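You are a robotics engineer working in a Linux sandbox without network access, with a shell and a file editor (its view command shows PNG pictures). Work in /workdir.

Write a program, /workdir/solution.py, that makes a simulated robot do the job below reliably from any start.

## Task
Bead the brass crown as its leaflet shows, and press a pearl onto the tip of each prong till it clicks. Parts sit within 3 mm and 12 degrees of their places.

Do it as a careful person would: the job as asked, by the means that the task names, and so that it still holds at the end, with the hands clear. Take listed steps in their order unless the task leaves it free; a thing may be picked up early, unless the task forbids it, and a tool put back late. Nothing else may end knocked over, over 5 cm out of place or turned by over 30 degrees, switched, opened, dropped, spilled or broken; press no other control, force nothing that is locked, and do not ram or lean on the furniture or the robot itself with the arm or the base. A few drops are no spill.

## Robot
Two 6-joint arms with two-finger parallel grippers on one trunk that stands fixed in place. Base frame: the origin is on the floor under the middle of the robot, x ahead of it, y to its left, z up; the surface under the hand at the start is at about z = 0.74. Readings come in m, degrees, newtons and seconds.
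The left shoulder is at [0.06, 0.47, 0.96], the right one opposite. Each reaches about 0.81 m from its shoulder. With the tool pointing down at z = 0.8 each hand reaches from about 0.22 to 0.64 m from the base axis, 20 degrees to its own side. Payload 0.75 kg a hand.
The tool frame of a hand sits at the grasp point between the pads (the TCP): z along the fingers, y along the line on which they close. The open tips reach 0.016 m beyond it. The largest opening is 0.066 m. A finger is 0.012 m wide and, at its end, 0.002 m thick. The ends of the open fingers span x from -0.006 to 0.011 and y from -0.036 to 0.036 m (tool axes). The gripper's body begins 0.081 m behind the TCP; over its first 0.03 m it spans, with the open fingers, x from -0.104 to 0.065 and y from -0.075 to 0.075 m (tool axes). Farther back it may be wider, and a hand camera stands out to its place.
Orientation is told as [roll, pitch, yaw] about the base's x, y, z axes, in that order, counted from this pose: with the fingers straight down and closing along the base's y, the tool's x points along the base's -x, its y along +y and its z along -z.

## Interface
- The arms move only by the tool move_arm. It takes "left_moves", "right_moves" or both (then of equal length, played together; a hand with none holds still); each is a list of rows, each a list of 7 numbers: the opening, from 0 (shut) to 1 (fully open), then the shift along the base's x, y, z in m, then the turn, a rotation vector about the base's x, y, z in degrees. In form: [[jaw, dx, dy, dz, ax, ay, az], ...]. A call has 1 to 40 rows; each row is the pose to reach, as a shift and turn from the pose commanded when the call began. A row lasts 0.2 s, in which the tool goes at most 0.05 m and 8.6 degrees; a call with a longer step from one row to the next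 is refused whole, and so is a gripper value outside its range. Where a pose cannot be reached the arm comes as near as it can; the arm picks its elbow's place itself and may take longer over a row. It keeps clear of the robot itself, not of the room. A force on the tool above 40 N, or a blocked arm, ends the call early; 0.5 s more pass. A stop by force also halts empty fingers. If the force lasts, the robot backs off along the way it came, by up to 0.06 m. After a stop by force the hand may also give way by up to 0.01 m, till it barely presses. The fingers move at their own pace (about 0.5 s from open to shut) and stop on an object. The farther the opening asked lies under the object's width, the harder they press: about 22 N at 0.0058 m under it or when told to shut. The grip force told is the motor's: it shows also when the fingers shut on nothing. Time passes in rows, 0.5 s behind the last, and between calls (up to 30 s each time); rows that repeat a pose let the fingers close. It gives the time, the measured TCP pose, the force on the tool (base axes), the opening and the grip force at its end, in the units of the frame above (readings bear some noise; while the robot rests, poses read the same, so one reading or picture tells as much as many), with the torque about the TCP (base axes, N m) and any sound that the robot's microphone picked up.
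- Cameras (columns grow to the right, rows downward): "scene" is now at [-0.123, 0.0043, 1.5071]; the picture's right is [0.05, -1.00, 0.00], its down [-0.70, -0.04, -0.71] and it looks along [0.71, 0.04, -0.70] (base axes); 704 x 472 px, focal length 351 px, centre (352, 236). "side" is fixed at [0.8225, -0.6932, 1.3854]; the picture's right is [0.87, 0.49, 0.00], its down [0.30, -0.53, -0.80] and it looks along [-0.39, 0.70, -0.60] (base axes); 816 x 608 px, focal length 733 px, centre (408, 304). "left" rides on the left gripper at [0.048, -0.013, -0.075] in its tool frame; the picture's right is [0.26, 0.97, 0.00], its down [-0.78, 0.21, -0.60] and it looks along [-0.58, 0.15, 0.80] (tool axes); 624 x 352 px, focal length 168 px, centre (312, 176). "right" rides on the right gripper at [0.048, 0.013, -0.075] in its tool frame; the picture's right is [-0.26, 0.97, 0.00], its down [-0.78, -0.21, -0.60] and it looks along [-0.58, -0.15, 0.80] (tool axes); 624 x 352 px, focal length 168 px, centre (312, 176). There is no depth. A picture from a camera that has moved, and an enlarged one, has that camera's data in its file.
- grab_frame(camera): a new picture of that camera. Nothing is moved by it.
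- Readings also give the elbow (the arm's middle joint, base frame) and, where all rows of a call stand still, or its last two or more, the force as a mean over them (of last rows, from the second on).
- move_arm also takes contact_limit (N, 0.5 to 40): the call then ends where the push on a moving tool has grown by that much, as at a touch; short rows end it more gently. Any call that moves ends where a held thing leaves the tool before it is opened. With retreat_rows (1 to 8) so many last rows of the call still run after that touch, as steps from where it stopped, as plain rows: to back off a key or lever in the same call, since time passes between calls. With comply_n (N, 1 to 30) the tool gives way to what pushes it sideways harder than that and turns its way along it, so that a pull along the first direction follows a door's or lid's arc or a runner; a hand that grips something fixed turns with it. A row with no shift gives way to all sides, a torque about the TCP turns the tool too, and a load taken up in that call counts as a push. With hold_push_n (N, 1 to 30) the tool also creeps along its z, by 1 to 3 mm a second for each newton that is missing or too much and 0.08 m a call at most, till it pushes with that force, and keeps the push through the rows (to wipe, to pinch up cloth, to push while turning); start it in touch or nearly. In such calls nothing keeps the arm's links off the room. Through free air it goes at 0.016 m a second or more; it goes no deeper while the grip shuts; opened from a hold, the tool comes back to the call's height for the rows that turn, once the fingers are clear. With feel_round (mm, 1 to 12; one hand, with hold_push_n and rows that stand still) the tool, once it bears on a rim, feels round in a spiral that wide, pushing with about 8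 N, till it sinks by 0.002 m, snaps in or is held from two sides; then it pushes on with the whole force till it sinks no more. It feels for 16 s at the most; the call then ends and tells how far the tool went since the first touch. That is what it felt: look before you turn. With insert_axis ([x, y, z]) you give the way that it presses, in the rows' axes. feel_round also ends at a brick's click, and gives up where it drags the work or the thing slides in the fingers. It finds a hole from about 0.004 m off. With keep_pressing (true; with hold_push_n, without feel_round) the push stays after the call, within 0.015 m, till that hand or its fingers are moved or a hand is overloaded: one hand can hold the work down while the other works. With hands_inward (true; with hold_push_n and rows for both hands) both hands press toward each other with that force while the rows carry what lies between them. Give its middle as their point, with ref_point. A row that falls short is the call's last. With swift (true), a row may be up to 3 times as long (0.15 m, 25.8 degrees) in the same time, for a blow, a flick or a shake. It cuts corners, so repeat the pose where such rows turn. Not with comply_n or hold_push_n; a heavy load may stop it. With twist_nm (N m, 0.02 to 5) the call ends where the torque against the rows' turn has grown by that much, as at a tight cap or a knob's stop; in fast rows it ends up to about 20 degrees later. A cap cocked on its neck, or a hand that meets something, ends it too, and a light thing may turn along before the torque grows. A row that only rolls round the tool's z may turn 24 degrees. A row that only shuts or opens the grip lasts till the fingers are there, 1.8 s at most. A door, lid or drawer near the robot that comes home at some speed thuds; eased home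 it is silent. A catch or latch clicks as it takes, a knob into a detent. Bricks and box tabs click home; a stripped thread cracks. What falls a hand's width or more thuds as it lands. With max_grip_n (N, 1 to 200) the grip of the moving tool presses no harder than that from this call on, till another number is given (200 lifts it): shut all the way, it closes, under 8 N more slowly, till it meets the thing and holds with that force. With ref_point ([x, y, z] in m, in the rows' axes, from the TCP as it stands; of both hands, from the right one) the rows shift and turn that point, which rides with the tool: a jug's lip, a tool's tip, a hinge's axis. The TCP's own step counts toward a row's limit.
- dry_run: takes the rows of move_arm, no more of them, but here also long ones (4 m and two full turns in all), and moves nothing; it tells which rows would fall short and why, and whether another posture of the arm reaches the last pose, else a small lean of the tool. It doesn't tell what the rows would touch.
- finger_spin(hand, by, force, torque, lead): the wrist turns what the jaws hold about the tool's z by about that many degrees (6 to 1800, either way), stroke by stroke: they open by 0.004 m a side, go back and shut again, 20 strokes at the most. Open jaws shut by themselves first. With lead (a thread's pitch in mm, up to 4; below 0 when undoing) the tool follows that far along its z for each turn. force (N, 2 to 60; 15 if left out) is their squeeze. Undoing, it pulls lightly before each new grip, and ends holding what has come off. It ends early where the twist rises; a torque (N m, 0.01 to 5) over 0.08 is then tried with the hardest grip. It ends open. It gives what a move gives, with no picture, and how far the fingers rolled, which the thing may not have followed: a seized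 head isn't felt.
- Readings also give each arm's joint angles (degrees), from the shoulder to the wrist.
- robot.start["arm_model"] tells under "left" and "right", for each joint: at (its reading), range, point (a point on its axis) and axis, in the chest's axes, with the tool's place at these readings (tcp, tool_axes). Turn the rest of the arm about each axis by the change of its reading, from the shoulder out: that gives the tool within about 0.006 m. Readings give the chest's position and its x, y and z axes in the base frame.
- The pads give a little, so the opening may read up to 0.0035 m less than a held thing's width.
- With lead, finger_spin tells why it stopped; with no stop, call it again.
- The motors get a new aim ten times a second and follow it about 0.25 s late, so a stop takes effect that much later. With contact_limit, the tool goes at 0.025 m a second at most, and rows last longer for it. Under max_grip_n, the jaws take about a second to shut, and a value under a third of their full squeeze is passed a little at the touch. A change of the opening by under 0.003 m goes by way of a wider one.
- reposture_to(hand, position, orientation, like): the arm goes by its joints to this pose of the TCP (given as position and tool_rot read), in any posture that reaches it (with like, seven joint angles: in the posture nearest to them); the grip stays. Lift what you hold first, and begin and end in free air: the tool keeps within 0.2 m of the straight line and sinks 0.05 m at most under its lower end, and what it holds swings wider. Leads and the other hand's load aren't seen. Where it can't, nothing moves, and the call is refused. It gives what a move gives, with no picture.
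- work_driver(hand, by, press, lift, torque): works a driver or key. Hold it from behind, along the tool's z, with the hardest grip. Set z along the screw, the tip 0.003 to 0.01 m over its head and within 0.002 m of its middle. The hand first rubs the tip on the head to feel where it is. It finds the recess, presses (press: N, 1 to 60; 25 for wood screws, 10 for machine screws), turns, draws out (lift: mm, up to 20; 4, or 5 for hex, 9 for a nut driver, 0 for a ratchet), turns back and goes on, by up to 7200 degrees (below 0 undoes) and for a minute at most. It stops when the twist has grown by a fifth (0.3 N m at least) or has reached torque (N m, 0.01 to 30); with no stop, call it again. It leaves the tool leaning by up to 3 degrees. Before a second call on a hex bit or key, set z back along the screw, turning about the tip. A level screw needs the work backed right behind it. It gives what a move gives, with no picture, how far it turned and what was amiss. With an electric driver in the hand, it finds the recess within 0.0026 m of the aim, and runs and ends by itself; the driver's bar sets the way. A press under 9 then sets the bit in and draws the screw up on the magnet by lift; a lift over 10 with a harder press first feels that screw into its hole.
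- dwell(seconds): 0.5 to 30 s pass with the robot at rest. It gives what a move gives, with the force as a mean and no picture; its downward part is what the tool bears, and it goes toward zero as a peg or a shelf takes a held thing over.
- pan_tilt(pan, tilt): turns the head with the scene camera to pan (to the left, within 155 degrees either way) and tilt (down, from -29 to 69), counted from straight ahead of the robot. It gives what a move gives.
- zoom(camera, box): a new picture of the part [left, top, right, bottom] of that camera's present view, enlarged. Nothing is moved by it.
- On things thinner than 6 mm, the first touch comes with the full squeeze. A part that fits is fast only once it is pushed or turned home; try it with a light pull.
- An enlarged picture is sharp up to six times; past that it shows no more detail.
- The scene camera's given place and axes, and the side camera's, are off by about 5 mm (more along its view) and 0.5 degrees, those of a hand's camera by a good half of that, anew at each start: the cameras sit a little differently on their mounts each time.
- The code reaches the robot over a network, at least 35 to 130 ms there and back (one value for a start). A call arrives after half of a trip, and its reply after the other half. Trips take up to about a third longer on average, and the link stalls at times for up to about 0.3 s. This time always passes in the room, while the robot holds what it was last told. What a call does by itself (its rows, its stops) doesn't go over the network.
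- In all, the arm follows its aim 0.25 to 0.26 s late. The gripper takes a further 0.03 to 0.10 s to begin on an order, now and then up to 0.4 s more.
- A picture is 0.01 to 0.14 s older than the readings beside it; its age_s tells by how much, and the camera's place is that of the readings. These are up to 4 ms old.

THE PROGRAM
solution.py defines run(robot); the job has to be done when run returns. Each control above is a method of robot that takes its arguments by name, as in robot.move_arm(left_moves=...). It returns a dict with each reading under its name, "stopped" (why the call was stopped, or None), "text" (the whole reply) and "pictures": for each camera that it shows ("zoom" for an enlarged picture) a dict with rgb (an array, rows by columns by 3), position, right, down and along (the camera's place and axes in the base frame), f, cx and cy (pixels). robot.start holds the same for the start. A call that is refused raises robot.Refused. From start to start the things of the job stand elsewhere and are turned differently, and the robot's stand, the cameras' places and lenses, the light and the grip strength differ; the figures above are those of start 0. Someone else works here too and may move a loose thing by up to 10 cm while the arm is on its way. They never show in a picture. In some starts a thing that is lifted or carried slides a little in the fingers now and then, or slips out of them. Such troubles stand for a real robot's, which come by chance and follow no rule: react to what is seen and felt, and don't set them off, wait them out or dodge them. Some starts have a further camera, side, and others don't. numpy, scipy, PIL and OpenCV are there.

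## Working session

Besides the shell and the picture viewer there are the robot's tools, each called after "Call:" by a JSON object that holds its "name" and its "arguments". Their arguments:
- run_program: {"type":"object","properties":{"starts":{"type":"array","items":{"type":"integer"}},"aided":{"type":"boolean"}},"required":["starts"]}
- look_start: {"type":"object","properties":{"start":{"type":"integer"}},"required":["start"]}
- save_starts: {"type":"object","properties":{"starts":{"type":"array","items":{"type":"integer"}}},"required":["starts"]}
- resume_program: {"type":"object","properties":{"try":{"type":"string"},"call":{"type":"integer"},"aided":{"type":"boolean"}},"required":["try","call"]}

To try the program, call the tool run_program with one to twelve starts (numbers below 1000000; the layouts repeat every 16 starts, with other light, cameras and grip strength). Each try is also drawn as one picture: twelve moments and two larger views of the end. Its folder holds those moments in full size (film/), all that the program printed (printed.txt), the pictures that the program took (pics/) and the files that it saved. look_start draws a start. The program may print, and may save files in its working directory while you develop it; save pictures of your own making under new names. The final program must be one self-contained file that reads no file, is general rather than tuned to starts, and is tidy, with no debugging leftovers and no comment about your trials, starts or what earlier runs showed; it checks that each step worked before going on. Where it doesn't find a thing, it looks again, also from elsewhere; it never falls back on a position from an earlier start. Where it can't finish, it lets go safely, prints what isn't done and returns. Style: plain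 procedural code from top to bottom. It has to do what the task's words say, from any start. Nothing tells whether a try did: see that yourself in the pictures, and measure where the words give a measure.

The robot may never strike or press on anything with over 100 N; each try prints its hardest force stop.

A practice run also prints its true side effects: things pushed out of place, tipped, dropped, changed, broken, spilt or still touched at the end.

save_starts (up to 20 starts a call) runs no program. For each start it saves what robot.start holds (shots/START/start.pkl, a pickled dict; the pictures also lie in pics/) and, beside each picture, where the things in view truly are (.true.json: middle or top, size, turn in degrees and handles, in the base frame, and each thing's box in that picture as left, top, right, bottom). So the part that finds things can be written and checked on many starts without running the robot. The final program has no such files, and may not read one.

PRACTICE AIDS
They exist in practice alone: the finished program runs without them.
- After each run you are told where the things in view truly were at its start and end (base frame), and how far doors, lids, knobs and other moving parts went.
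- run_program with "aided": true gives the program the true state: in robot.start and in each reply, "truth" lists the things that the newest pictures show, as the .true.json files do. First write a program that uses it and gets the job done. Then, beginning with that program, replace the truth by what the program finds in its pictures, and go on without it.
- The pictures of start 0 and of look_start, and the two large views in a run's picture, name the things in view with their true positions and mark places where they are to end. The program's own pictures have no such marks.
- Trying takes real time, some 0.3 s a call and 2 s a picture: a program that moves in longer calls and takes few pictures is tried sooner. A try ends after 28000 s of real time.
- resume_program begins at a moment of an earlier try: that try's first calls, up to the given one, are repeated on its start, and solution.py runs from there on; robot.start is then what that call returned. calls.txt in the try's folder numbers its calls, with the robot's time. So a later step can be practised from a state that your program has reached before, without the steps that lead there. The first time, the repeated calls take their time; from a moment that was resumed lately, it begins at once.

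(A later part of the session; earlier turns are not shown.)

```bash
cd /workdir && cat src/p6_job.py
```

```text
# ---------------------------------------------------------------- picking up and setting down

def locate(view, kind, foot, reach):
    """The foot of an upright part near this place in a hand's picture, or None."""
    pose, _ = slide(view, part_outline, kind, (np.eye(3), foot), reach)
    pose, share = fit_part(view, kind, pose)
    inner = project(view, pose[1] + 0.6 * part_body(kind) + 0.2 * part_height(kind) * UP)
    likeness = sample(view["maps"]["white" if kind == "pearl" else kind], inner[None]).mean()
    note("locate", kind=kind, guess=foot, foot=pose[1], share=share, likeness=likeness)  #dbg
    return pose[1] if share > 0.25 and likeness > 0.4 else None


def expected_error(cell, arm, place):
    """How far from the head's map this hand will find a place, going by the places it has seen."""
    places, errors = np.array([(cell["stand"], np.zeros(3))] + arm["errors"]).transpose(1, 0, 2)
    weights = 1 / (np.sum((places - place)**2, axis=1) + 0.05**2)**2
    return weights @ errors / weights.sum()


def holding(arm, kind):
    return arm["jaw"] == 0 and abs(arm["gap"] - 2 * part_radius(kind) + 0.001) < 0.004


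def reach_for(cell, part, grip):
    """Lead the open fingers around a part by sight. Gives its foot as the hand sees it, or None."""
    arm, kind = grip["arm"], part["kind"]
    offset = grip_offset(kind, grip["heading"], grip["tilt"])
    foot = part["foot"] + expected_error(cell, arm, part["foot"])
    travel(cell, arm, shifted(arm, grip["joints"], foot - part["foot"] + 0.033 * UP), grip["jaw"])
    for reach in (0.022, 0.008, 0.008, 0.008, 0.008):
        view = snap(cell, arm["name"], foot + UP * part_height(kind) / 2, reach + part_radius(kind) + 0.004)
        hide_hand(view, arm)
        foot = locate(view, kind, foot, reach)
        if foot is None:
            return None
        error = foot + offset - toe_of(arm)
        say("see", kind, hand_directions(arm) @ error)  #dbg
        if error[2] > -0.008:
            settle(cell, arm, foot + offset, hand_directions(arm), (0.001, 0.0005, 0.0009), tries=4)
            left = hand_directions(arm) @ (foot + offset - toe_of(arm))
            say("before grip", left)  #dbg
            return foot if np.all(np.abs(left) < (0.0022, 0.0012, 0.0025)) else None
        if np.linalg.norm(error[:2]) > 0.003:
            move(cell, arm, [shifted(arm, arm["now"], error + 0.024 * UP)], pace=0.012)
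        else:
            glide(cell, arm, error + 0.002 * UP, 0.005)
    return None


def pick_up(cell, part, grip):
    """Take a part. Gives where its foot lies from the toe, in the hand's axes, or None."""
    arm = grip["arm"]
    foot = reach_for(cell, part, grip)
    if foot is not None:
        arm["errors"].append((part["foot"], foot - part["foot"]))
        set_jaw(cell, arm, 0, rows=4)
        toe, axes = hand_pose(arm, arm["now"])
        say("gap", arm["gap"])  #dbg
        if holding(arm, part["kind"]) and glide(cell, arm, 0.016 * UP, 0.005):
            cell["parts"] = [other for other in cell["parts"] if other is not part]
            snap(cell, arm["name"], toe_of(arm) + 0.006 * UP, 0.016); note("closeup", held=axes.T @ (foot - toe))  #dbg
            return axes.T @ (foot - toe) * [1, 0, 1]
        set_jaw(cell, arm, grip["jaw"])
    cell["failed"].append((part["foot"], arm["name"], grip["heading"]))
    return None


def let_go(cell, arm, jaw):
    """Open the fingers a little and draw them back the way they point."""
    set_jaw(cell, arm, jaw, rows=4)
    move(cell, arm, [shifted(arm, arm["now"], 0.01 * UP - 0.02 * hand_pose(arm, arm["now"])[1][:, 2])], pace=0.008)


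def set_down(cell, part, grip):
    """Lower the held part till the table stops it, and let it go there."""
    arm = grip["arm"]
    travel(cell, arm, shifted(arm, grip["joints"], expected_error(cell, arm, grip["foot"]) + 0.012 * UP))
    for _ in range(8):
        height = toe_of(arm)[2]
        if not holding(arm, part["kind"]):
            return False
        glide(cell, arm, -0.006 * UP, 0.002)
        say("lowered", toe_of(arm)[2] - height)  #dbg
        if height - toe_of(arm)[2] < 0.002:
            break
    let_go(cell, arm, grip["jaw"])
    cell["parts"].insert(0, dict(part, foot=grip["foot"], relayed=part.get("relayed", 0) + 1))
    return True


def put_aside(cell, part, grip):
    """Set the held part down on the nearest free spot that the hand reaches at its tilt."""
    walls = obstacles(cell)
    grips = [best_grip(grip["arm"], part["kind"], spot, grip["tilt"], walls, (0.005,))
             for spot in free_spots(walls, grip["foot"])[:20]]
    set_down(cell, part, cheapest(grips))


# ---------------------------------------------------------------- threading

def hide_threaded(cell, view, crown):
    for kind, foot in threaded(cell, crown):
        hide(view, 1.1 * part_body(kind) + foot)


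def sight_prong(cell, arm, load):
    """From one picture, update where the part lies in the hand and where the crown stands."""
    if not holding(arm, load["kind"]):
        return False
    kind, crown = load["kind"], load["crown"]
    toe, axes = hand_pose(arm, arm["now"])
    cups = crown[1] + CUPS[np.abs(np.arange(7) - np.clip(load["prong"], 2, 4)) <= 2] @ crown[0].T
    lens = camera(cell, arm["name"])
    cups = cups[(cups - lens["eye"]) @ lens["axes"][:, 2] > 0.06]
    view = snap(cell, arm["name"], np.vstack([cups - 0.01 * UP, toe]), 0.018)
    (_, foot), share = fit_part(view, kind, (np.eye(3), toe + axes @ load["held"]), (3, 1, 0.3), sizes=(0,))
    note("track", foot=foot, share=share, shift=axes.T @ (foot - toe) - load["held"])  #dbg
    hide_hand(view, arm)
    hide(view, part_body(kind) + foot)
    hide_threaded(cell, view, crown)
    crown = find_crown(view, crown, 0.012)
    if share < 0.28 or crown is None:
        say("NO SIGHT", share, crown is None)  #dbg
        return False
    load.update(held=axes.T @ (foot - toe), crown=crown)
    return True


def from_tip(arm, load):
    """How far the held part's foot is ahead of its prong's tip, beside it and above it."""
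    toe, axes = hand_pose(arm, arm["now"])
    return hand_directions(arm) @ (toe + axes @ load["held"] - prong_tip(load["crown"], load["prong"]))


def line_up(cell, arm, load, ahead):
    """Bring the held part over its prong's tip by sight, so far ahead of it."""
    for _ in range(6):
        if not sight_prong(cell, arm, load):
            return False
        say("over", from_tip(arm, load), "held", load["held"])  #dbg
        error, directions = np.array([ahead, 0, 0.003]) - from_tip(arm, load), hand_directions(arm)
        settled = settle(cell, arm, toe_of(arm) + error @ directions, directions, (0.0005, 0.0005, 0.0012))
        if settled and np.linalg.norm(error) < 0.0025:
            say("aligned", from_tip(arm, load))  #dbg
            return True
    return False


def clicked(cell):
    return "snap" in cell["heard"] or "click" in cell["heard"]


def lower_onto_tip(cell, arm, load):
    """Lower the held part gently. Tells whether the prong's tip is then inside it."""
    for depth in (0.004 if load["kind"] == "pearl" else 0.005, 0.006):
        glide(cell, arm, -UP * (from_tip(arm, load)[2] + depth), 0.002)
        if clicked(cell):
            say("clicked on the way")  #dbg
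            return True
        if not sight_prong(cell, arm, load):
            return False
        offset = from_tip(arm, load)
        say("lowered", offset, "held", load["held"])  #dbg
        if offset[2] > -0.0018 or np.linalg.norm(offset[:2]) > 0.003:
            return False
        if offset[2] < -0.0034:
            return True
    return False


def start_on_prong(cell, arm, load):
    """Get the prong's tip into the held part. After a miss, aim a little nearer or farther."""
    for ahead in (0, -0.001, 0.001, -0.002, 0.002):
        if not line_up(cell, arm, load, ahead):
            break
        if lower_onto_tip(cell, arm, load):
            return True
        glide(cell, arm, UP * (0.006 - from_tip(arm, load)[2]), 0.003)
    glide(cell, arm, 0.012 * UP, 0.003)
    return False


def press_home(cell, arm, load):
    """Lean on the held pearl a little more each time, till it clicks or is seen to sit at its full depth."""
    step = np.array([0, 0.2, 0, 0, 0, 0])
    for _ in range(5):
        if not clicked(cell):
            play(cell, arm, [arm["aim"] + step * k for k in (1, 2, 2)])
            say("pressed", cell["heard"].strip(), cell["reply"][arm["name"] + "_force"])  #dbg
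    if clicked(cell):
        return True
    seen = sight_prong(cell, arm, load)
    say("NO CLICK", seen, from_tip(arm, load), load["held"])  #dbg
    return clicked(cell) or seen and from_tip(arm, load)[2] < -0.0066


def thread(cell, kind, grip, held, prong):
    """Put the held part onto a prong: a bead down to its seat, a pearl till it clicks."""
    arm, tip = grip["arm"], prong_tip(cell["crown"], prong)
    load = dict(kind=kind, held=held, prong=prong, crown=cell["crown"])
    travel(cell, arm, shifted(arm, grip["joints"], tip + 0.012 * UP - grip["foot"]))
    cell["heard"] = ""
    if not start_on_prong(cell, arm, load):
        return False
    if kind != "pearl":
        glide(cell, arm, UP * min(grip["foot"][2] - tip[2] - from_tip(arm, load)[2], -0.003), 0.003)
    elif not press_home(cell, arm, load):
        cell["unclicked"].append(prong)
    let_go(cell, arm, grip["jaw"])
    cell["stacks"][prong].append(kind)
    return True


# ---------------------------------------------------------------- the job

def get_ready(cell):
    """Calibrate the cameras and the hands against the crown. Each gets several views to do it from."""
    for arm in cell["arms"].values():
        found = any(calibrate_fingers(cell, arm, tilt) for tilt in (15, 25, 5, 35))
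        move(cell, arm, [rest_posture(arm)])
        if not found:
            return False
    if not any(calibrate_head(cell, tilt) for tilt in (48, 42, 54)):
        return False
    survey(cell)
    return all(any(calibrate_hand(cell, cell["arms"][name], tilt) for tilt in (38, 46, 32))
               for name in ("right", "left"))


def inspect_crown(cell):
    """Find the crown anew from the head. Gives the prongs whose top part isn't seen on them."""
    for arm in cell["arms"].values():
        rest(cell, arm)
    for reach in (0.012, 0.12):
        view = snap(cell, "scene", cell["crown"][1], 0.08 + reach)
        hide_threaded(cell, view, cell["crown"])
        seen = find_crown(view, cell["crown"], reach)
        if seen is not None:
            break
    else:
        return [prong for prong, stack in enumerate(cell["stacks"]) if stack]
    cell["crown"] = turn(2, np.arctan2(seen[0][1, 0], seen[0][0, 0])), onto_level(
        view, project(view, seen[1]), TABLE + CUP_HEIGHT)
    bare = []
    for prong, stack in enumerate(cell["stacks"]):
        for kind in stack[-1:]:
            spots = seat(seen, prong, stack[:-1]) + 0.4 * part_body(kind) + 0.3 * part_height(kind) * UP
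            likeness = sample(view["maps"]["white" if kind == "pearl" else kind], project(view, spots)[None]).mean()
            note("inspect", prong=prong, kind=kind, likeness=likeness)  #dbg
            if likeness < 0.3:
                say("NOT SEEN", prong, kind, likeness)  #dbg
                bare.append(prong)
    return bare


def take_stock(cell):
    """Look over the crown and the table. A part that lies about instead of on its prong is wanted again."""
    bare = inspect_crown(cell)
    survey(cell)
    cell["unseen"] = []
    for prong in bare:
        kind = cell["stacks"][prong][-1]
        if sum(part["kind"] == kind for part in cell["parts"]) > lacking(cell, kind):
            cell["stacks"][prong].pop()
        else:
            cell["unseen"].append(prong)


def carry_out(cell, plan):
    """One part from where it lies to a prong or a free spot. Tells whether all went well."""
    part, arm = plan["part"], plan["take"]["arm"]
    say("PLAN", arm["name"], part["kind"], part["foot"], plan.get("prong", plan["leave"]["foot"]), "tilt", plan["take"]["tilt"], "room", plan["take"]["room"], plan["leave"]["room"])  #dbg
    note("plan", plan={k: ({a: b for a, b in v.items() if a != "arm"} if isinstance(v, dict) else v) for k, v in plan.items()}, hand=arm["name"])  #dbg
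    held = pick_up(cell, part, plan["take"])
    if held is None:
        return False
    if "prong" not in plan:
        return set_down(cell, part, plan["leave"])
    if thread(cell, part["kind"], plan["leave"], held, plan["prong"]):
        return True
    if holding(arm, part["kind"]):
        put_aside(cell, part, plan["leave"])
    return False


def open_places(cell, number):
    """What the leaflet's step with this number still wants, by prong."""
    return {prong: kind for prong, kind in STEPS[number].items()
            if len(cell["stacks"][prong]) < sum(prong in step for step in STEPS[:number + 1])}


def follow_leaflet(cell):
    """Work through the steps in their order, taking stock after each step and after each setback."""
    setbacks = 0
    while setbacks <= 12:
        number = next((number for number in range(len(STEPS)) if open_places(cell, number)), None)
        if number is None:
            return
        plan = plan_next(cell, open_places(cell, number))
        went_well = plan["cost"] < np.inf and carry_out(cell, plan)
        setbacks += not went_well
        if not went_well: say("SETBACK", setbacks, plan["cost"])  #dbg
        if not went_well or not open_places(cell, number):
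            take_stock(cell)


def run(robot):
    cell = dict(robot=robot, arms={name: new_arm(robot.start, name) for name in SIDES},
                stacks=[[] for _ in CUPS], busy=None, heard="", failed=[], unseen=[], unclicked=[])
    take_readings(cell, robot.start)
    if get_ready(cell):
        follow_leaflet(cell)
    for arm in cell["arms"].values():
        rest(cell, arm)
    undone = [f"no {kind} on prong {prong + 1}" for number in range(len(STEPS))
              for prong, kind in open_places(cell, number).items()]
    undone += [f"the top part isn't seen on prong {prong + 1}" for prong in cell["unseen"]]
    undone += [f"the pearl on prong {prong + 1} hasn't clicked" for prong in cell["unclicked"]]
    print("Not done: " + "; ".join(undone) if undone else "The crown is beaded and every pearl is pressed home.")
```

```bash
cd /workdir && cat src/p2_vision.py src/p3_setup.py
```

```text
# ---------------------------------------------------------------- pictures

def picture_axes(picture):
    u, _, v = np.linalg.svd(np.array([picture["right"], picture["down"], picture["along"]]).T)
    return u @ v


def camera(cell, name):
    """The calibrated pose and the lens of a camera as it stands now."""
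    if name == "scene":
        return dict(cell["head"])
    arm = cell["arms"][name]
    point, axes, _ = chain(arm, arm["now"])
    return dict(arm["optics"], eye=point + axes @ arm["eye"], axes=axes @ arm["lens"])


def project(view, points):
    local = (points - view["eye"]) @ view["axes"]
    return view["f"] * local[..., :2] / np.maximum(local[..., 2:], 1e-3) + view["centre"]


def pixels_per_mm(view, points):
    return view["f"] / np.maximum((points - view["eye"]) @ view["axes"][:, 2], 1e-3) / 1000


def onto_level(view, pixels, height):
    """Where the rays through these pixels meet a level plane."""
    flat = (pixels - view["centre"]) / view["f"]
    rays = np.concatenate([flat, np.ones_like(flat[..., :1])], axis=-1) @ view["axes"].T
    return view["eye"] + rays * (height - view["eye"][2]) / np.minimum(rays[..., 2:], -1e-3)


def snap(cell, name, points, margin):
    """An enlarged picture that shows these points with a margin around them."""
    whole = camera(cell, name)
    points = np.reshape(points, (-1, 3))
    pixels, pad = project(whole, points), 1000 * margin * pixels_per_mm(whole, points)[:, None]
    low, high, size = (pixels - pad).min(0), (pixels + pad).max(0), 2 * whole["centre"]
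    span = size * np.clip(((high - low) / size).max(), 1 / 6, 1)
    low = np.clip((low + high - span) / 2, 0, size - span)
    reply = cell["robot"].zoom(camera=name, box=np.r_[low, low + span].tolist())
    take_readings(cell, reply)
    picture = reply["pictures"]["zoom"]
    view = dict(camera(cell, name), rgb=picture["rgb"], f=picture["f"],
                centre=np.array([picture["cx"], picture["cy"]]))
    note("snap", name=name, view=dict(view, rgb=None), truth=reply.get("truth"), arm=dict(cell["arms"].get(name, {})), n=cell["robot"].n)  #dbg
    return prepared(view)


def ramp(values, low, high):
    return np.clip((values - low) / (high - low), 0, 1)


def prepared(view):
    """Add a smoothed picture, and maps of how much each pixel looks like each colour."""
    smooth = cv2.GaussianBlur(view["rgb"].astype(np.float32), (0, 0), 0.7)
    hue, sat, val = cv2.split(cv2.cvtColor(smooth / 255, cv2.COLOR_RGB2HSV))

    def tint(middle, half, soft):
        return ramp(-np.abs((hue - middle + 180) % 360 - 180), -half - soft, -half)

    view["smooth"] = smooth
    view["hidden"] = np.zeros(hue.shape, np.float32)
    view["maps"] = {
        "brass": np.maximum(tint(49, 13, 6) * ramp(sat + 0.25 * ramp(val, 0.9, 1), 0.27, 0.42),
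                            tint(55, 15, 10) * ramp(val, 0.96, 0.99)),
        "red": tint(354, 14, 10) * ramp(sat, 0.2, 0.55),
        "green": tint(142, 26, 14) * ramp(sat, 0.2, 0.5),
        "blue": tint(222, 15, 12) * ramp(sat, 0.25, 0.62),
        "yellow": tint(52, 10, 8) * ramp(sat, 0.2, 0.55),
        "orange": tint(23, 8, 6) * ramp(sat, 0.55, 0.7),
        "purple": tint(277, 22, 8) * ramp(sat, 0.25, 0.4),
        "teal": tint(185, 14, 6) * ramp(sat, 0.36, 0.5),
        "wood": tint(29, 11, 6) * ramp(sat, 0.2, 0.32),
        "white": ramp(-sat, -0.36, -0.2) * ramp(val, 0.3, 0.45),
        "finger": ramp(-val, -0.55, -0.4) * ramp(-sat, -0.4, -0.25),
        "pearl": (smooth * np.float32([1, 1.05, 1.2])).min(2) / 25,
    }
    return view


def sample(image, pixels):
    pixels = (pixels - 0.5).astype(np.float32)
    return cv2.remap(image, pixels[..., 0], pixels[..., 1], cv2.INTER_LINEAR, borderMode=cv2.BORDER_REPLICATE)


def in_sight(view, pixels):
    height, width = view["hidden"].shape
    inside = np.all((pixels > 3) & (pixels < [width - 3, height - 3]), axis=-1)
    return inside & (sample(view["hidden"], pixels[None])[0] < 0.1)


def hide(view, body):
    """Mark the pixels of a convex body, so that no other outline is sought there."""
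    hull = cv2.convexHull(project(view, body).clip(-5000, 5000).astype(np.int32))
    cv2.fillConvexPoly(view["hidden"], hull, 1.0)
    cv2.polylines(view["hidden"], [hull], True, 1.0, 7)


# ---------------------------------------------------------------- models and their outlines

def silhouette(view, body, pose, count):
    """Points along the outline of a convex body, and their outward normals in the picture."""
    pixels = project(view, body @ pose[0].T + pose[1])
    ring = cv2.convexHull(pixels.astype(np.float32), returnPoints=False)[:, 0]
    ring = np.r_[ring, ring[0]]
    sides = np.diff(pixels[ring], axis=0)
    run = np.r_[0, np.cumsum(np.linalg.norm(sides, axis=1))]
    marks = (np.arange(count) + 0.5) / count * run[-1]
    points = np.column_stack([np.interp(marks, run, body[ring, k]) for k in range(3)])
    return points, unit(sides[np.searchsorted(run, marks) - 1][:, ::-1] * [1, -1])


def part_body(kind):
    """Points on a part's surface, counted from the middle of its underside."""
    heights, radii = np.array(PROFILES[kind]) / 1000
    angles = np.radians(np.arange(0, 360, 10))
    return np.column_stack([np.outer(radii, np.cos(angles)).ravel(), np.outer(radii, np.sin(angles)).ravel(),
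                            np.repeat(heights, len(angles))])


def part_height(kind):
    return PROFILES[kind][0][-1] / 1000


def part_radius(kind):
    return max(PROFILES[kind][1]) / 1000


def part_outline(view, pose, kind):
    points, normals = silhouette(view, part_body(kind), pose, 72)
    return points, normals, np.full(len(points), kind)


def finger_bodies(gap):
    return [(FINGER + [0, gap / 2, 0]) * [1, side, 1] for side in (1, -1)]


def finger_outline(view, pose, gap):
    points, normals = map(np.vstack, zip(*[silhouette(view, body, pose, 220) for body in finger_bodies(gap)]))
    near = points[:, 2] > -0.016
    return points[near], normals[near], np.full(near.sum(), "finger")


def crown_outline(view, pose, _=None):
    """Points on the edges of the crown's gems, band, cups and prongs."""
    eye = (view["eye"] - pose[1]) @ pose[0]
    pieces = []

    def add(points, outward, across, colour):
        pieces.append((points, outward, np.cross(outward, across), np.full(len(points), colour)))

    circle = np.radians(np.arange(0, 360, 30))
    for gem in range(72):
        out = -np.array([np.cos(np.radians(5 * gem)), np.sin(np.radians(5 * gem)), 0])
        middle = 0.07586 * out - 0.01494 * UP
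        sight = unit(eye - middle)
        if sight @ out > 0.35:
            side = unit(np.cross(sight, UP))
            rim = np.outer(np.cos(circle), side) + np.outer(np.sin(circle), np.cross(sight, side))
            foot = 0.985 * unit(rim - np.outer(rim @ out, out)) + 0.172 * out
            edge = np.where((rim @ out > 0.172)[:, None], rim, foot)
            add(middle + 0.00215 * edge, rim, sight, ("red", "white", "green", "white")[gem % 4])
    angles = np.radians(np.arange(0, 360, 2.5))
    out = np.c_[np.cos(angles), np.sin(angles), 0 * angles]
    out = out[np.abs(angles[:, None] - PRONG_ANGLES).min(1) > 0.13]
    facing = (unit((eye - RING * out)[:, :2]) * out[:, :2]).sum(1)
    add(0.07536 * out[facing > 0.3] - 0.0029 * UP, -out[facing > 0.3], UP, "brass")
    add(0.07623 * out[facing < -0.15] - 0.0029 * UP, out[facing < -0.15], UP, "brass")
    for cup, length in zip(CUPS, PRONG_LENGTHS):
        sight = unit(eye - cup)
        side = unit(np.cross(sight, UP))
        shaft = cup + np.outer(np.arange(0.007, length - 0.002, 0.0017), UP)
        for sign in (1, -1):
            add(shaft + sign * 0.0012 * side, np.tile(sign * side, (len(shaft), 1)), sight, "brass")
        add(np.tile(cup + (length - 0.00015) * UP, (2, 1)), np.tile(UP, (2, 1)), sight, "brass")
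        arc = np.radians([-70, -55, -40, 40, 55, 70])
        rim = np.outer(np.cos(arc), np.cross(side, UP)) + np.outer(np.sin(arc), side)
        add(cup + 0.00575 * rim, rim, UP, "brass")
    points, outward, along, colours = map(np.concatenate, zip(*pieces))

    def in_picture(direction):
        return np.subtract(*project(view, np.array([points + 1e-4 * direction, points]) @ pose[0].T + pose[1]))

    normals = unit(in_picture(along)[:, ::-1] * [1, -1])
    return points, normals * np.sign((normals * in_picture(outward)).sum(1))[:, None], colours


# ---------------------------------------------------------------- fitting models to pictures

def slide(view, outline, detail, pose, reach):
    """Slide a model across the picture to where most of its edges show. Gives pose and share."""
    points, normals, colours = outline(view, pose, detail)
    points = points @ pose[0].T + pose[1]
    scale = np.median(pixels_per_mm(view, points))
    step = max(1, round(0.5 * scale))
    span = int(1000 * reach * scale / step)
    height, width = np.array(view["hidden"].shape) // step
    spots = (project(view, points) // step).astype(int) + span
    usable = np.all((spots >= 0) & (spots < [width + 2 * span, height + 2 * span]), axis=1)
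    sectors = np.round(np.arctan2(normals[:, 1], normals[:, 0]) / np.radians(45)) % 8
    grid = np.dstack(np.meshgrid(np.arange(width), np.arange(height))) + 0.5

    def small(image):
        return cv2.resize(image[:height * step, :width * step], (width, height), interpolation=cv2.INTER_AREA)

    scores = np.zeros((2 * span + 1, 2 * span + 1), np.float32)
    for colour, sector in sorted(set(zip(colours[usable], sectors[usable]))):
        likeness = small(view["maps"][colour])
        across = max(1.2, 0.8 * scale / step) * turn(2, np.radians(45 * sector))[:2, 0]
        falls = np.clip(sample(likeness, grid - across) - sample(likeness, grid + across), 0, 1)
        falls = cv2.GaussianBlur(falls * (1 - small(view["hidden"])), (0, 0), 0.8)
        falls = np.pad(falls, 2 * span)
        for column, row in spots[usable & (colours == colour) & (sectors == sector)]:
            scores += falls[row:row + 2 * span + 1, column:column + 2 * span + 1]
    off = np.linspace(-1, 1, 2 * span + 1)**2
    row, column = np.unravel_index((scores * (1 - 0.25 * (off + off[:, None]))).argmax(), scores.shape)
    shift = np.array([column - span, row - span, 0]) * step / scale / 1000
    return (pose[0], pose[1] + view["axes"] @ shift), scores[row, column] / len(points)


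def find_edges(view, pixels, normals, colours, reach, scale):
    """Seek each outline point's edge along its normal. Gives the edges and which were found."""
    offsets = np.arange(-max(2, round(reach * scale)), max(2, round(reach * scale)) + 0.01, 0.5)

    def along(image, shift, chosen=slice(None)):
        return sample(image, pixels[chosen, None] + normals[chosen, None] * (offsets[:, None] + shift))

    contrast = np.linalg.norm(along(view["smooth"], 0.5) - along(view["smooth"], -0.5), axis=2)
    fall = np.zeros_like(contrast)
    for colour in set(colours):
        likeness, chosen = view["maps"][colour], colours == colour
        for depth in (max(2, 0.3 * scale), max(3, 0.7 * scale)):
            fall[chosen] += (along(likeness, -depth, chosen) - along(likeness, depth, chosen)) / 2
    scores = contrast * ramp(fall, 0.15, 0.5) * np.exp(-0.5 * (offsets / (offsets[-1] + 1))**2)
    each = np.arange(len(pixels))
    window = np.clip(scores.argmax(1), 2, len(offsets) - 3)[:, None] + np.arange(-2, 3)
    peak = np.clip(window[each, contrast[each[:, None], window].argmax(1)], 1, len(offsets) - 2)
    before, top, after = (contrast[each, peak + k] for k in (-1, 0, 1))
    between = np.clip(0.5 * (before - after) / np.minimum(before - 2 * top + after, -1e-6), -1, 1)
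    edges = pixels + normals * (offsets[peak] + 0.5 * between)[:, None]
    return edges, (scores.max(1) > 3) & (top >= before) & (top >= after) & in_sight(view, edges)


def fit(view, outline, detail, pose, free_turn, reaches=(2.5, 1.8, 1.2, 0.8, 0.6)):
    """Draw a model onto the edges next to it, seeking them within so many millimetres.

    free_turn (degrees) is about how far it may turn. Gives the pose, the number of outline
    points that lie on an edge, and the number that are in sight.
    """
    first = pose
    for reach in reaches:
        points, normals, colours = outline(view, pose, detail)
        placed = points @ pose[0].T + pose[1]
        pixels, scale = project(view, placed), np.median(pixels_per_mm(view, placed))
        edges, found = find_edges(view, pixels, normals, colours, reach, scale)
        if found.sum() < 12:
            return pose, 0, len(points)
        middle = placed[found].mean(0)
        turned = spin_between(first[0], pose[0])

        def misfit(x):
            moved = (placed[found] - middle) @ spin(x[:3]).T + middle + x[3:]
            return np.r_[((project(view, moved) - edges[found]) * normals[found]).sum(1), 50 * x[3:]]

        x, noise = np.zeros(6), max(0.45, 0.2 * reach * scale)
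        slopes = np.column_stack([misfit(d) - misfit(x) for d in 1e-6 * np.eye(6)]) / 1e-6
        hold = np.eye(3, 6) / np.radians(free_turn)
        for _ in range(6):
            errors = misfit(x)
            weights = 1 / np.sqrt(1 + (errors / noise)**2)
            x = x - np.linalg.lstsq(np.vstack([slopes * weights[:, None], hold]),
                                    np.r_[errors * weights, hold[:, :3] @ (x[:3] + turned)], rcond=None)[0]
        pose = spin(x[:3]) @ pose[0], spin(x[:3]) @ (pose[1] - middle) + middle + x[3:]
    good = np.abs(misfit(x)[:-3]) < max(1.0, 0.15 * scale)
    view["fit"] = dict(pixels=pixels, edges=edges[found], good=good, errors=misfit(x)[:-3])  #dbg
    return pose, int(good.sum()), int(in_sight(view, pixels).sum())


def find_crown(view, pose, reach):
    """The crown's pose from a rough guess, trying other distances and turns, or None."""
    sight = unit(pose[1] - view["eye"])
    best, best_share = None, 0.45
    for depth, roll in itertools.product((0, -0.012, 0.012), (0, -2.5, 2.5)):
        guess = spin(np.radians(roll) * sight) @ pose[0], pose[1] + depth * sight
        guess, _ = slide(view, crown_outline, None, guess, reach)
        guess, good, seen = fit(view, crown_outline, None, guess, 3, (4, 3, 2.5, 1.8, 1.2, 0.8, 0.6))
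        if good > max(80, best_share * seen):
            best, best_share = guess, good / seen
        if best_share > 0.66:
            break
    note("crownfit", pose=best, share=best_share, seen=seen)  #dbg
    return best


def fit_part(view, kind, pose, reaches=(1.5, 0.6, 0.25), sizes=range(-8, 9)):
    """Shift and size a part's outline till it runs along an edge all round, however faint.

    Gives the pose and the share of the visible outline that lies on an edge.
    """
    body, shades = part_body(kind), np.log(view["smooth"] + 30)
    for reach in reaches:
        points, normals = silhouette(view, body, pose, 120)
        points = points @ pose[0].T + pose[1]
        pixels, scale = project(view, points), pixels_per_mm(view, points).mean()
        step = max(reach * scale / 8, 0.1)
        offsets = step * np.arange(-40, 41)
        rays = pixels[:, None] + normals[:, None] * offsets[:, None]

        def change(width):
            return np.linalg.norm(sample(shades, rays + normals[:, None] * width / 2)
                                  - sample(shades, rays - normals[:, None] * width / 2), axis=2)

        slope = change(max(1.0, step))
        around = np.mean([np.roll(slope, round(k / step), 1) for k in (-2.5, -1.5, 1.5, 2.5)], axis=0)
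        scores = np.clip((slope - 0.6 * around) / (slope + 0.03), 0, 1) * ramp(slope, 0, 0.06)
        if kind != "pearl":
            scores *= 1 - 0.7 * sample(view["maps"][kind], rays + normals[:, None] * max(2.5, 0.3 * scale))
        seen = in_sight(view, pixels)
        if seen.sum() < 30:
            return pose, 0
        moves = np.array(list(itertools.product(range(-8, 9), range(-8, 9), sizes)))
        picks = np.rint(moves @ np.c_[normals, np.ones(120)][seen].T).astype(int) + 40
        totals = scores[np.flatnonzero(seen), picks].mean(1)
        weights = np.clip(totals - 0.97 * totals.max(), 0, None) + 1e-9 * (totals == totals.max())
        right, down, growth = step * weights @ moves / weights.sum()
        middle = points.mean(0)
        spot = project(view, middle) + [right, down]
        depth = (middle - view["eye"]) @ view["axes"][:, 2]
        depth /= 1 + growth / ((pixels - pixels.mean(0)) * normals).sum(1).mean()
        goal = view["eye"] + depth * view["axes"] @ np.r_[(spot - view["centre"]) / view["f"], 1]
        pose = pose[0], pose[1] + goal - middle
    view["scores"] = scores  #dbg
    return pose, totals.max()


# ---------------------------------------------------------------- getting ready

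def optics(picture):
    return dict(f=picture["f"], centre=np.array([picture["cx"], picture["cy"]]))


def new_arm(start, name):
    point, axes = read_pose(start, name)
    picture = start["pictures"][name]
    return dict(name=name, side=SIDES[name], jaw=1.0, errors=[], toe=TOE, twist=np.eye(3), optics=optics(picture),
                eye=axes.T @ (picture["position"] - point), lens=axes.T @ picture_axes(picture))


def rest_posture(arm):
    return posture(arm, np.array([0.3, 0.47 * arm["side"], 0.95]), leaning(0, 5))


def aim_head(cell, tilt):
    cell["robot"].pan_tilt(pan=0, tilt=tilt)
    picture = cell["robot"].grab_frame(camera="scene")["pictures"]["scene"]
    cell["head"] = dict(optics(picture), eye=np.array(picture["position"]), axes=picture_axes(picture))


def calibrate_fingers(cell, arm, tilt):
    """Find where the fingertips truly are in the hand's own picture."""
    anchor(cell, arm, posture(arm, np.array([0.33, 0.3 * arm["side"], 0.93]), leaning(-25 * arm["side"], tilt)))
    toe, axes = hand_pose(arm, arm["now"])
    view = snap(cell, arm["name"], [toe + side * 0.034 * axes[:, 1] for side in (1, -1)], 0.016)
    point, tool, _ = chain(arm, arm["now"])
    pose, _ = slide(view, finger_outline, arm["gap"], (tool @ arm["twist"], point + tool @ arm["toe"]), 0.012)
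    pose, good, seen = fit(view, finger_outline, arm["gap"], pose, 0.2, (4, 2.5, 1.5, 1, 0.6, 0.4))
    say("fingers", arm["name"], good, seen, tool.T @ (pose[1] - point) - TOE)  #dbg
    if good < max(50, 0.5 * seen):
        return False
    arm["toe"], arm["twist"] = tool.T @ (pose[1] - point), tool.T @ pose[0]
    return True


def hide_hand(view, arm):
    toe, axes = hand_pose(arm, arm["now"])
    for body in finger_bodies(arm["gap"]):
        hide(view, body @ axes.T + toe)


def calibrate_head(cell, tilt):
    """Find the crown, and correct the head camera so that it sees it level and at its height."""
    aim_head(cell, tilt)
    ahead = np.array([0.57, 0, TABLE + CUP_HEIGHT])
    seen = find_crown(snap(cell, "scene", ahead, 0.19), (np.eye(3), ahead), 0.15)
    if seen is not None:
        seen = find_crown(snap(cell, "scene", seen[1], 0.09), seen, 0.01)
    if seen is None:
        return False
    head = cell["head"]
    level = spin(0.6 * np.cross(seen[0][:, 2], UP))
    middle = head["eye"] + level @ (seen[1] - head["eye"])
    sight = unit(middle - head["eye"])
    shift = (sight + UP * sight[2]) * (ahead[2] - middle[2]) / (2 * sight[2])
    head.update(axes=level @ head["axes"], eye=head["eye"] + shift)
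    cell["crown"] = turn(2, np.arctan2(seen[0][1, 0], seen[0][0, 0])), middle + shift
    cell["stand"] = middle + shift
    return True


def calibrate_hand(cell, arm, tilt):
    """Look at the crown, and correct the hand so that it sees it where the head does."""
    axes, middle = cell["crown"]
    toe = middle - 0.09 * unit((middle - shoulder(arm)) * [1, 1, 0]) + 0.085 * UP
    travel(cell, arm, posture(arm, toe, leaning(bearing(arm, toe), tilt)))
    view = snap(cell, arm["name"], middle + CUPS @ axes.T, 0.04)
    hide_hand(view, arm)
    seen = find_crown(view, cell["crown"], 0.03)
    if seen is None:
        return False
    point, tool, _ = chain(arm, arm["now"])
    for place, turned in (("toe", "twist"), ("eye", "lens")):
        moved = middle + axes @ seen[0].T @ (point + tool @ arm[place] - seen[1])
        arm[place], arm[turned] = tool.T @ (moved - point), tool.T @ axes @ seen[0].T @ tool @ arm[turned]
    return True
```

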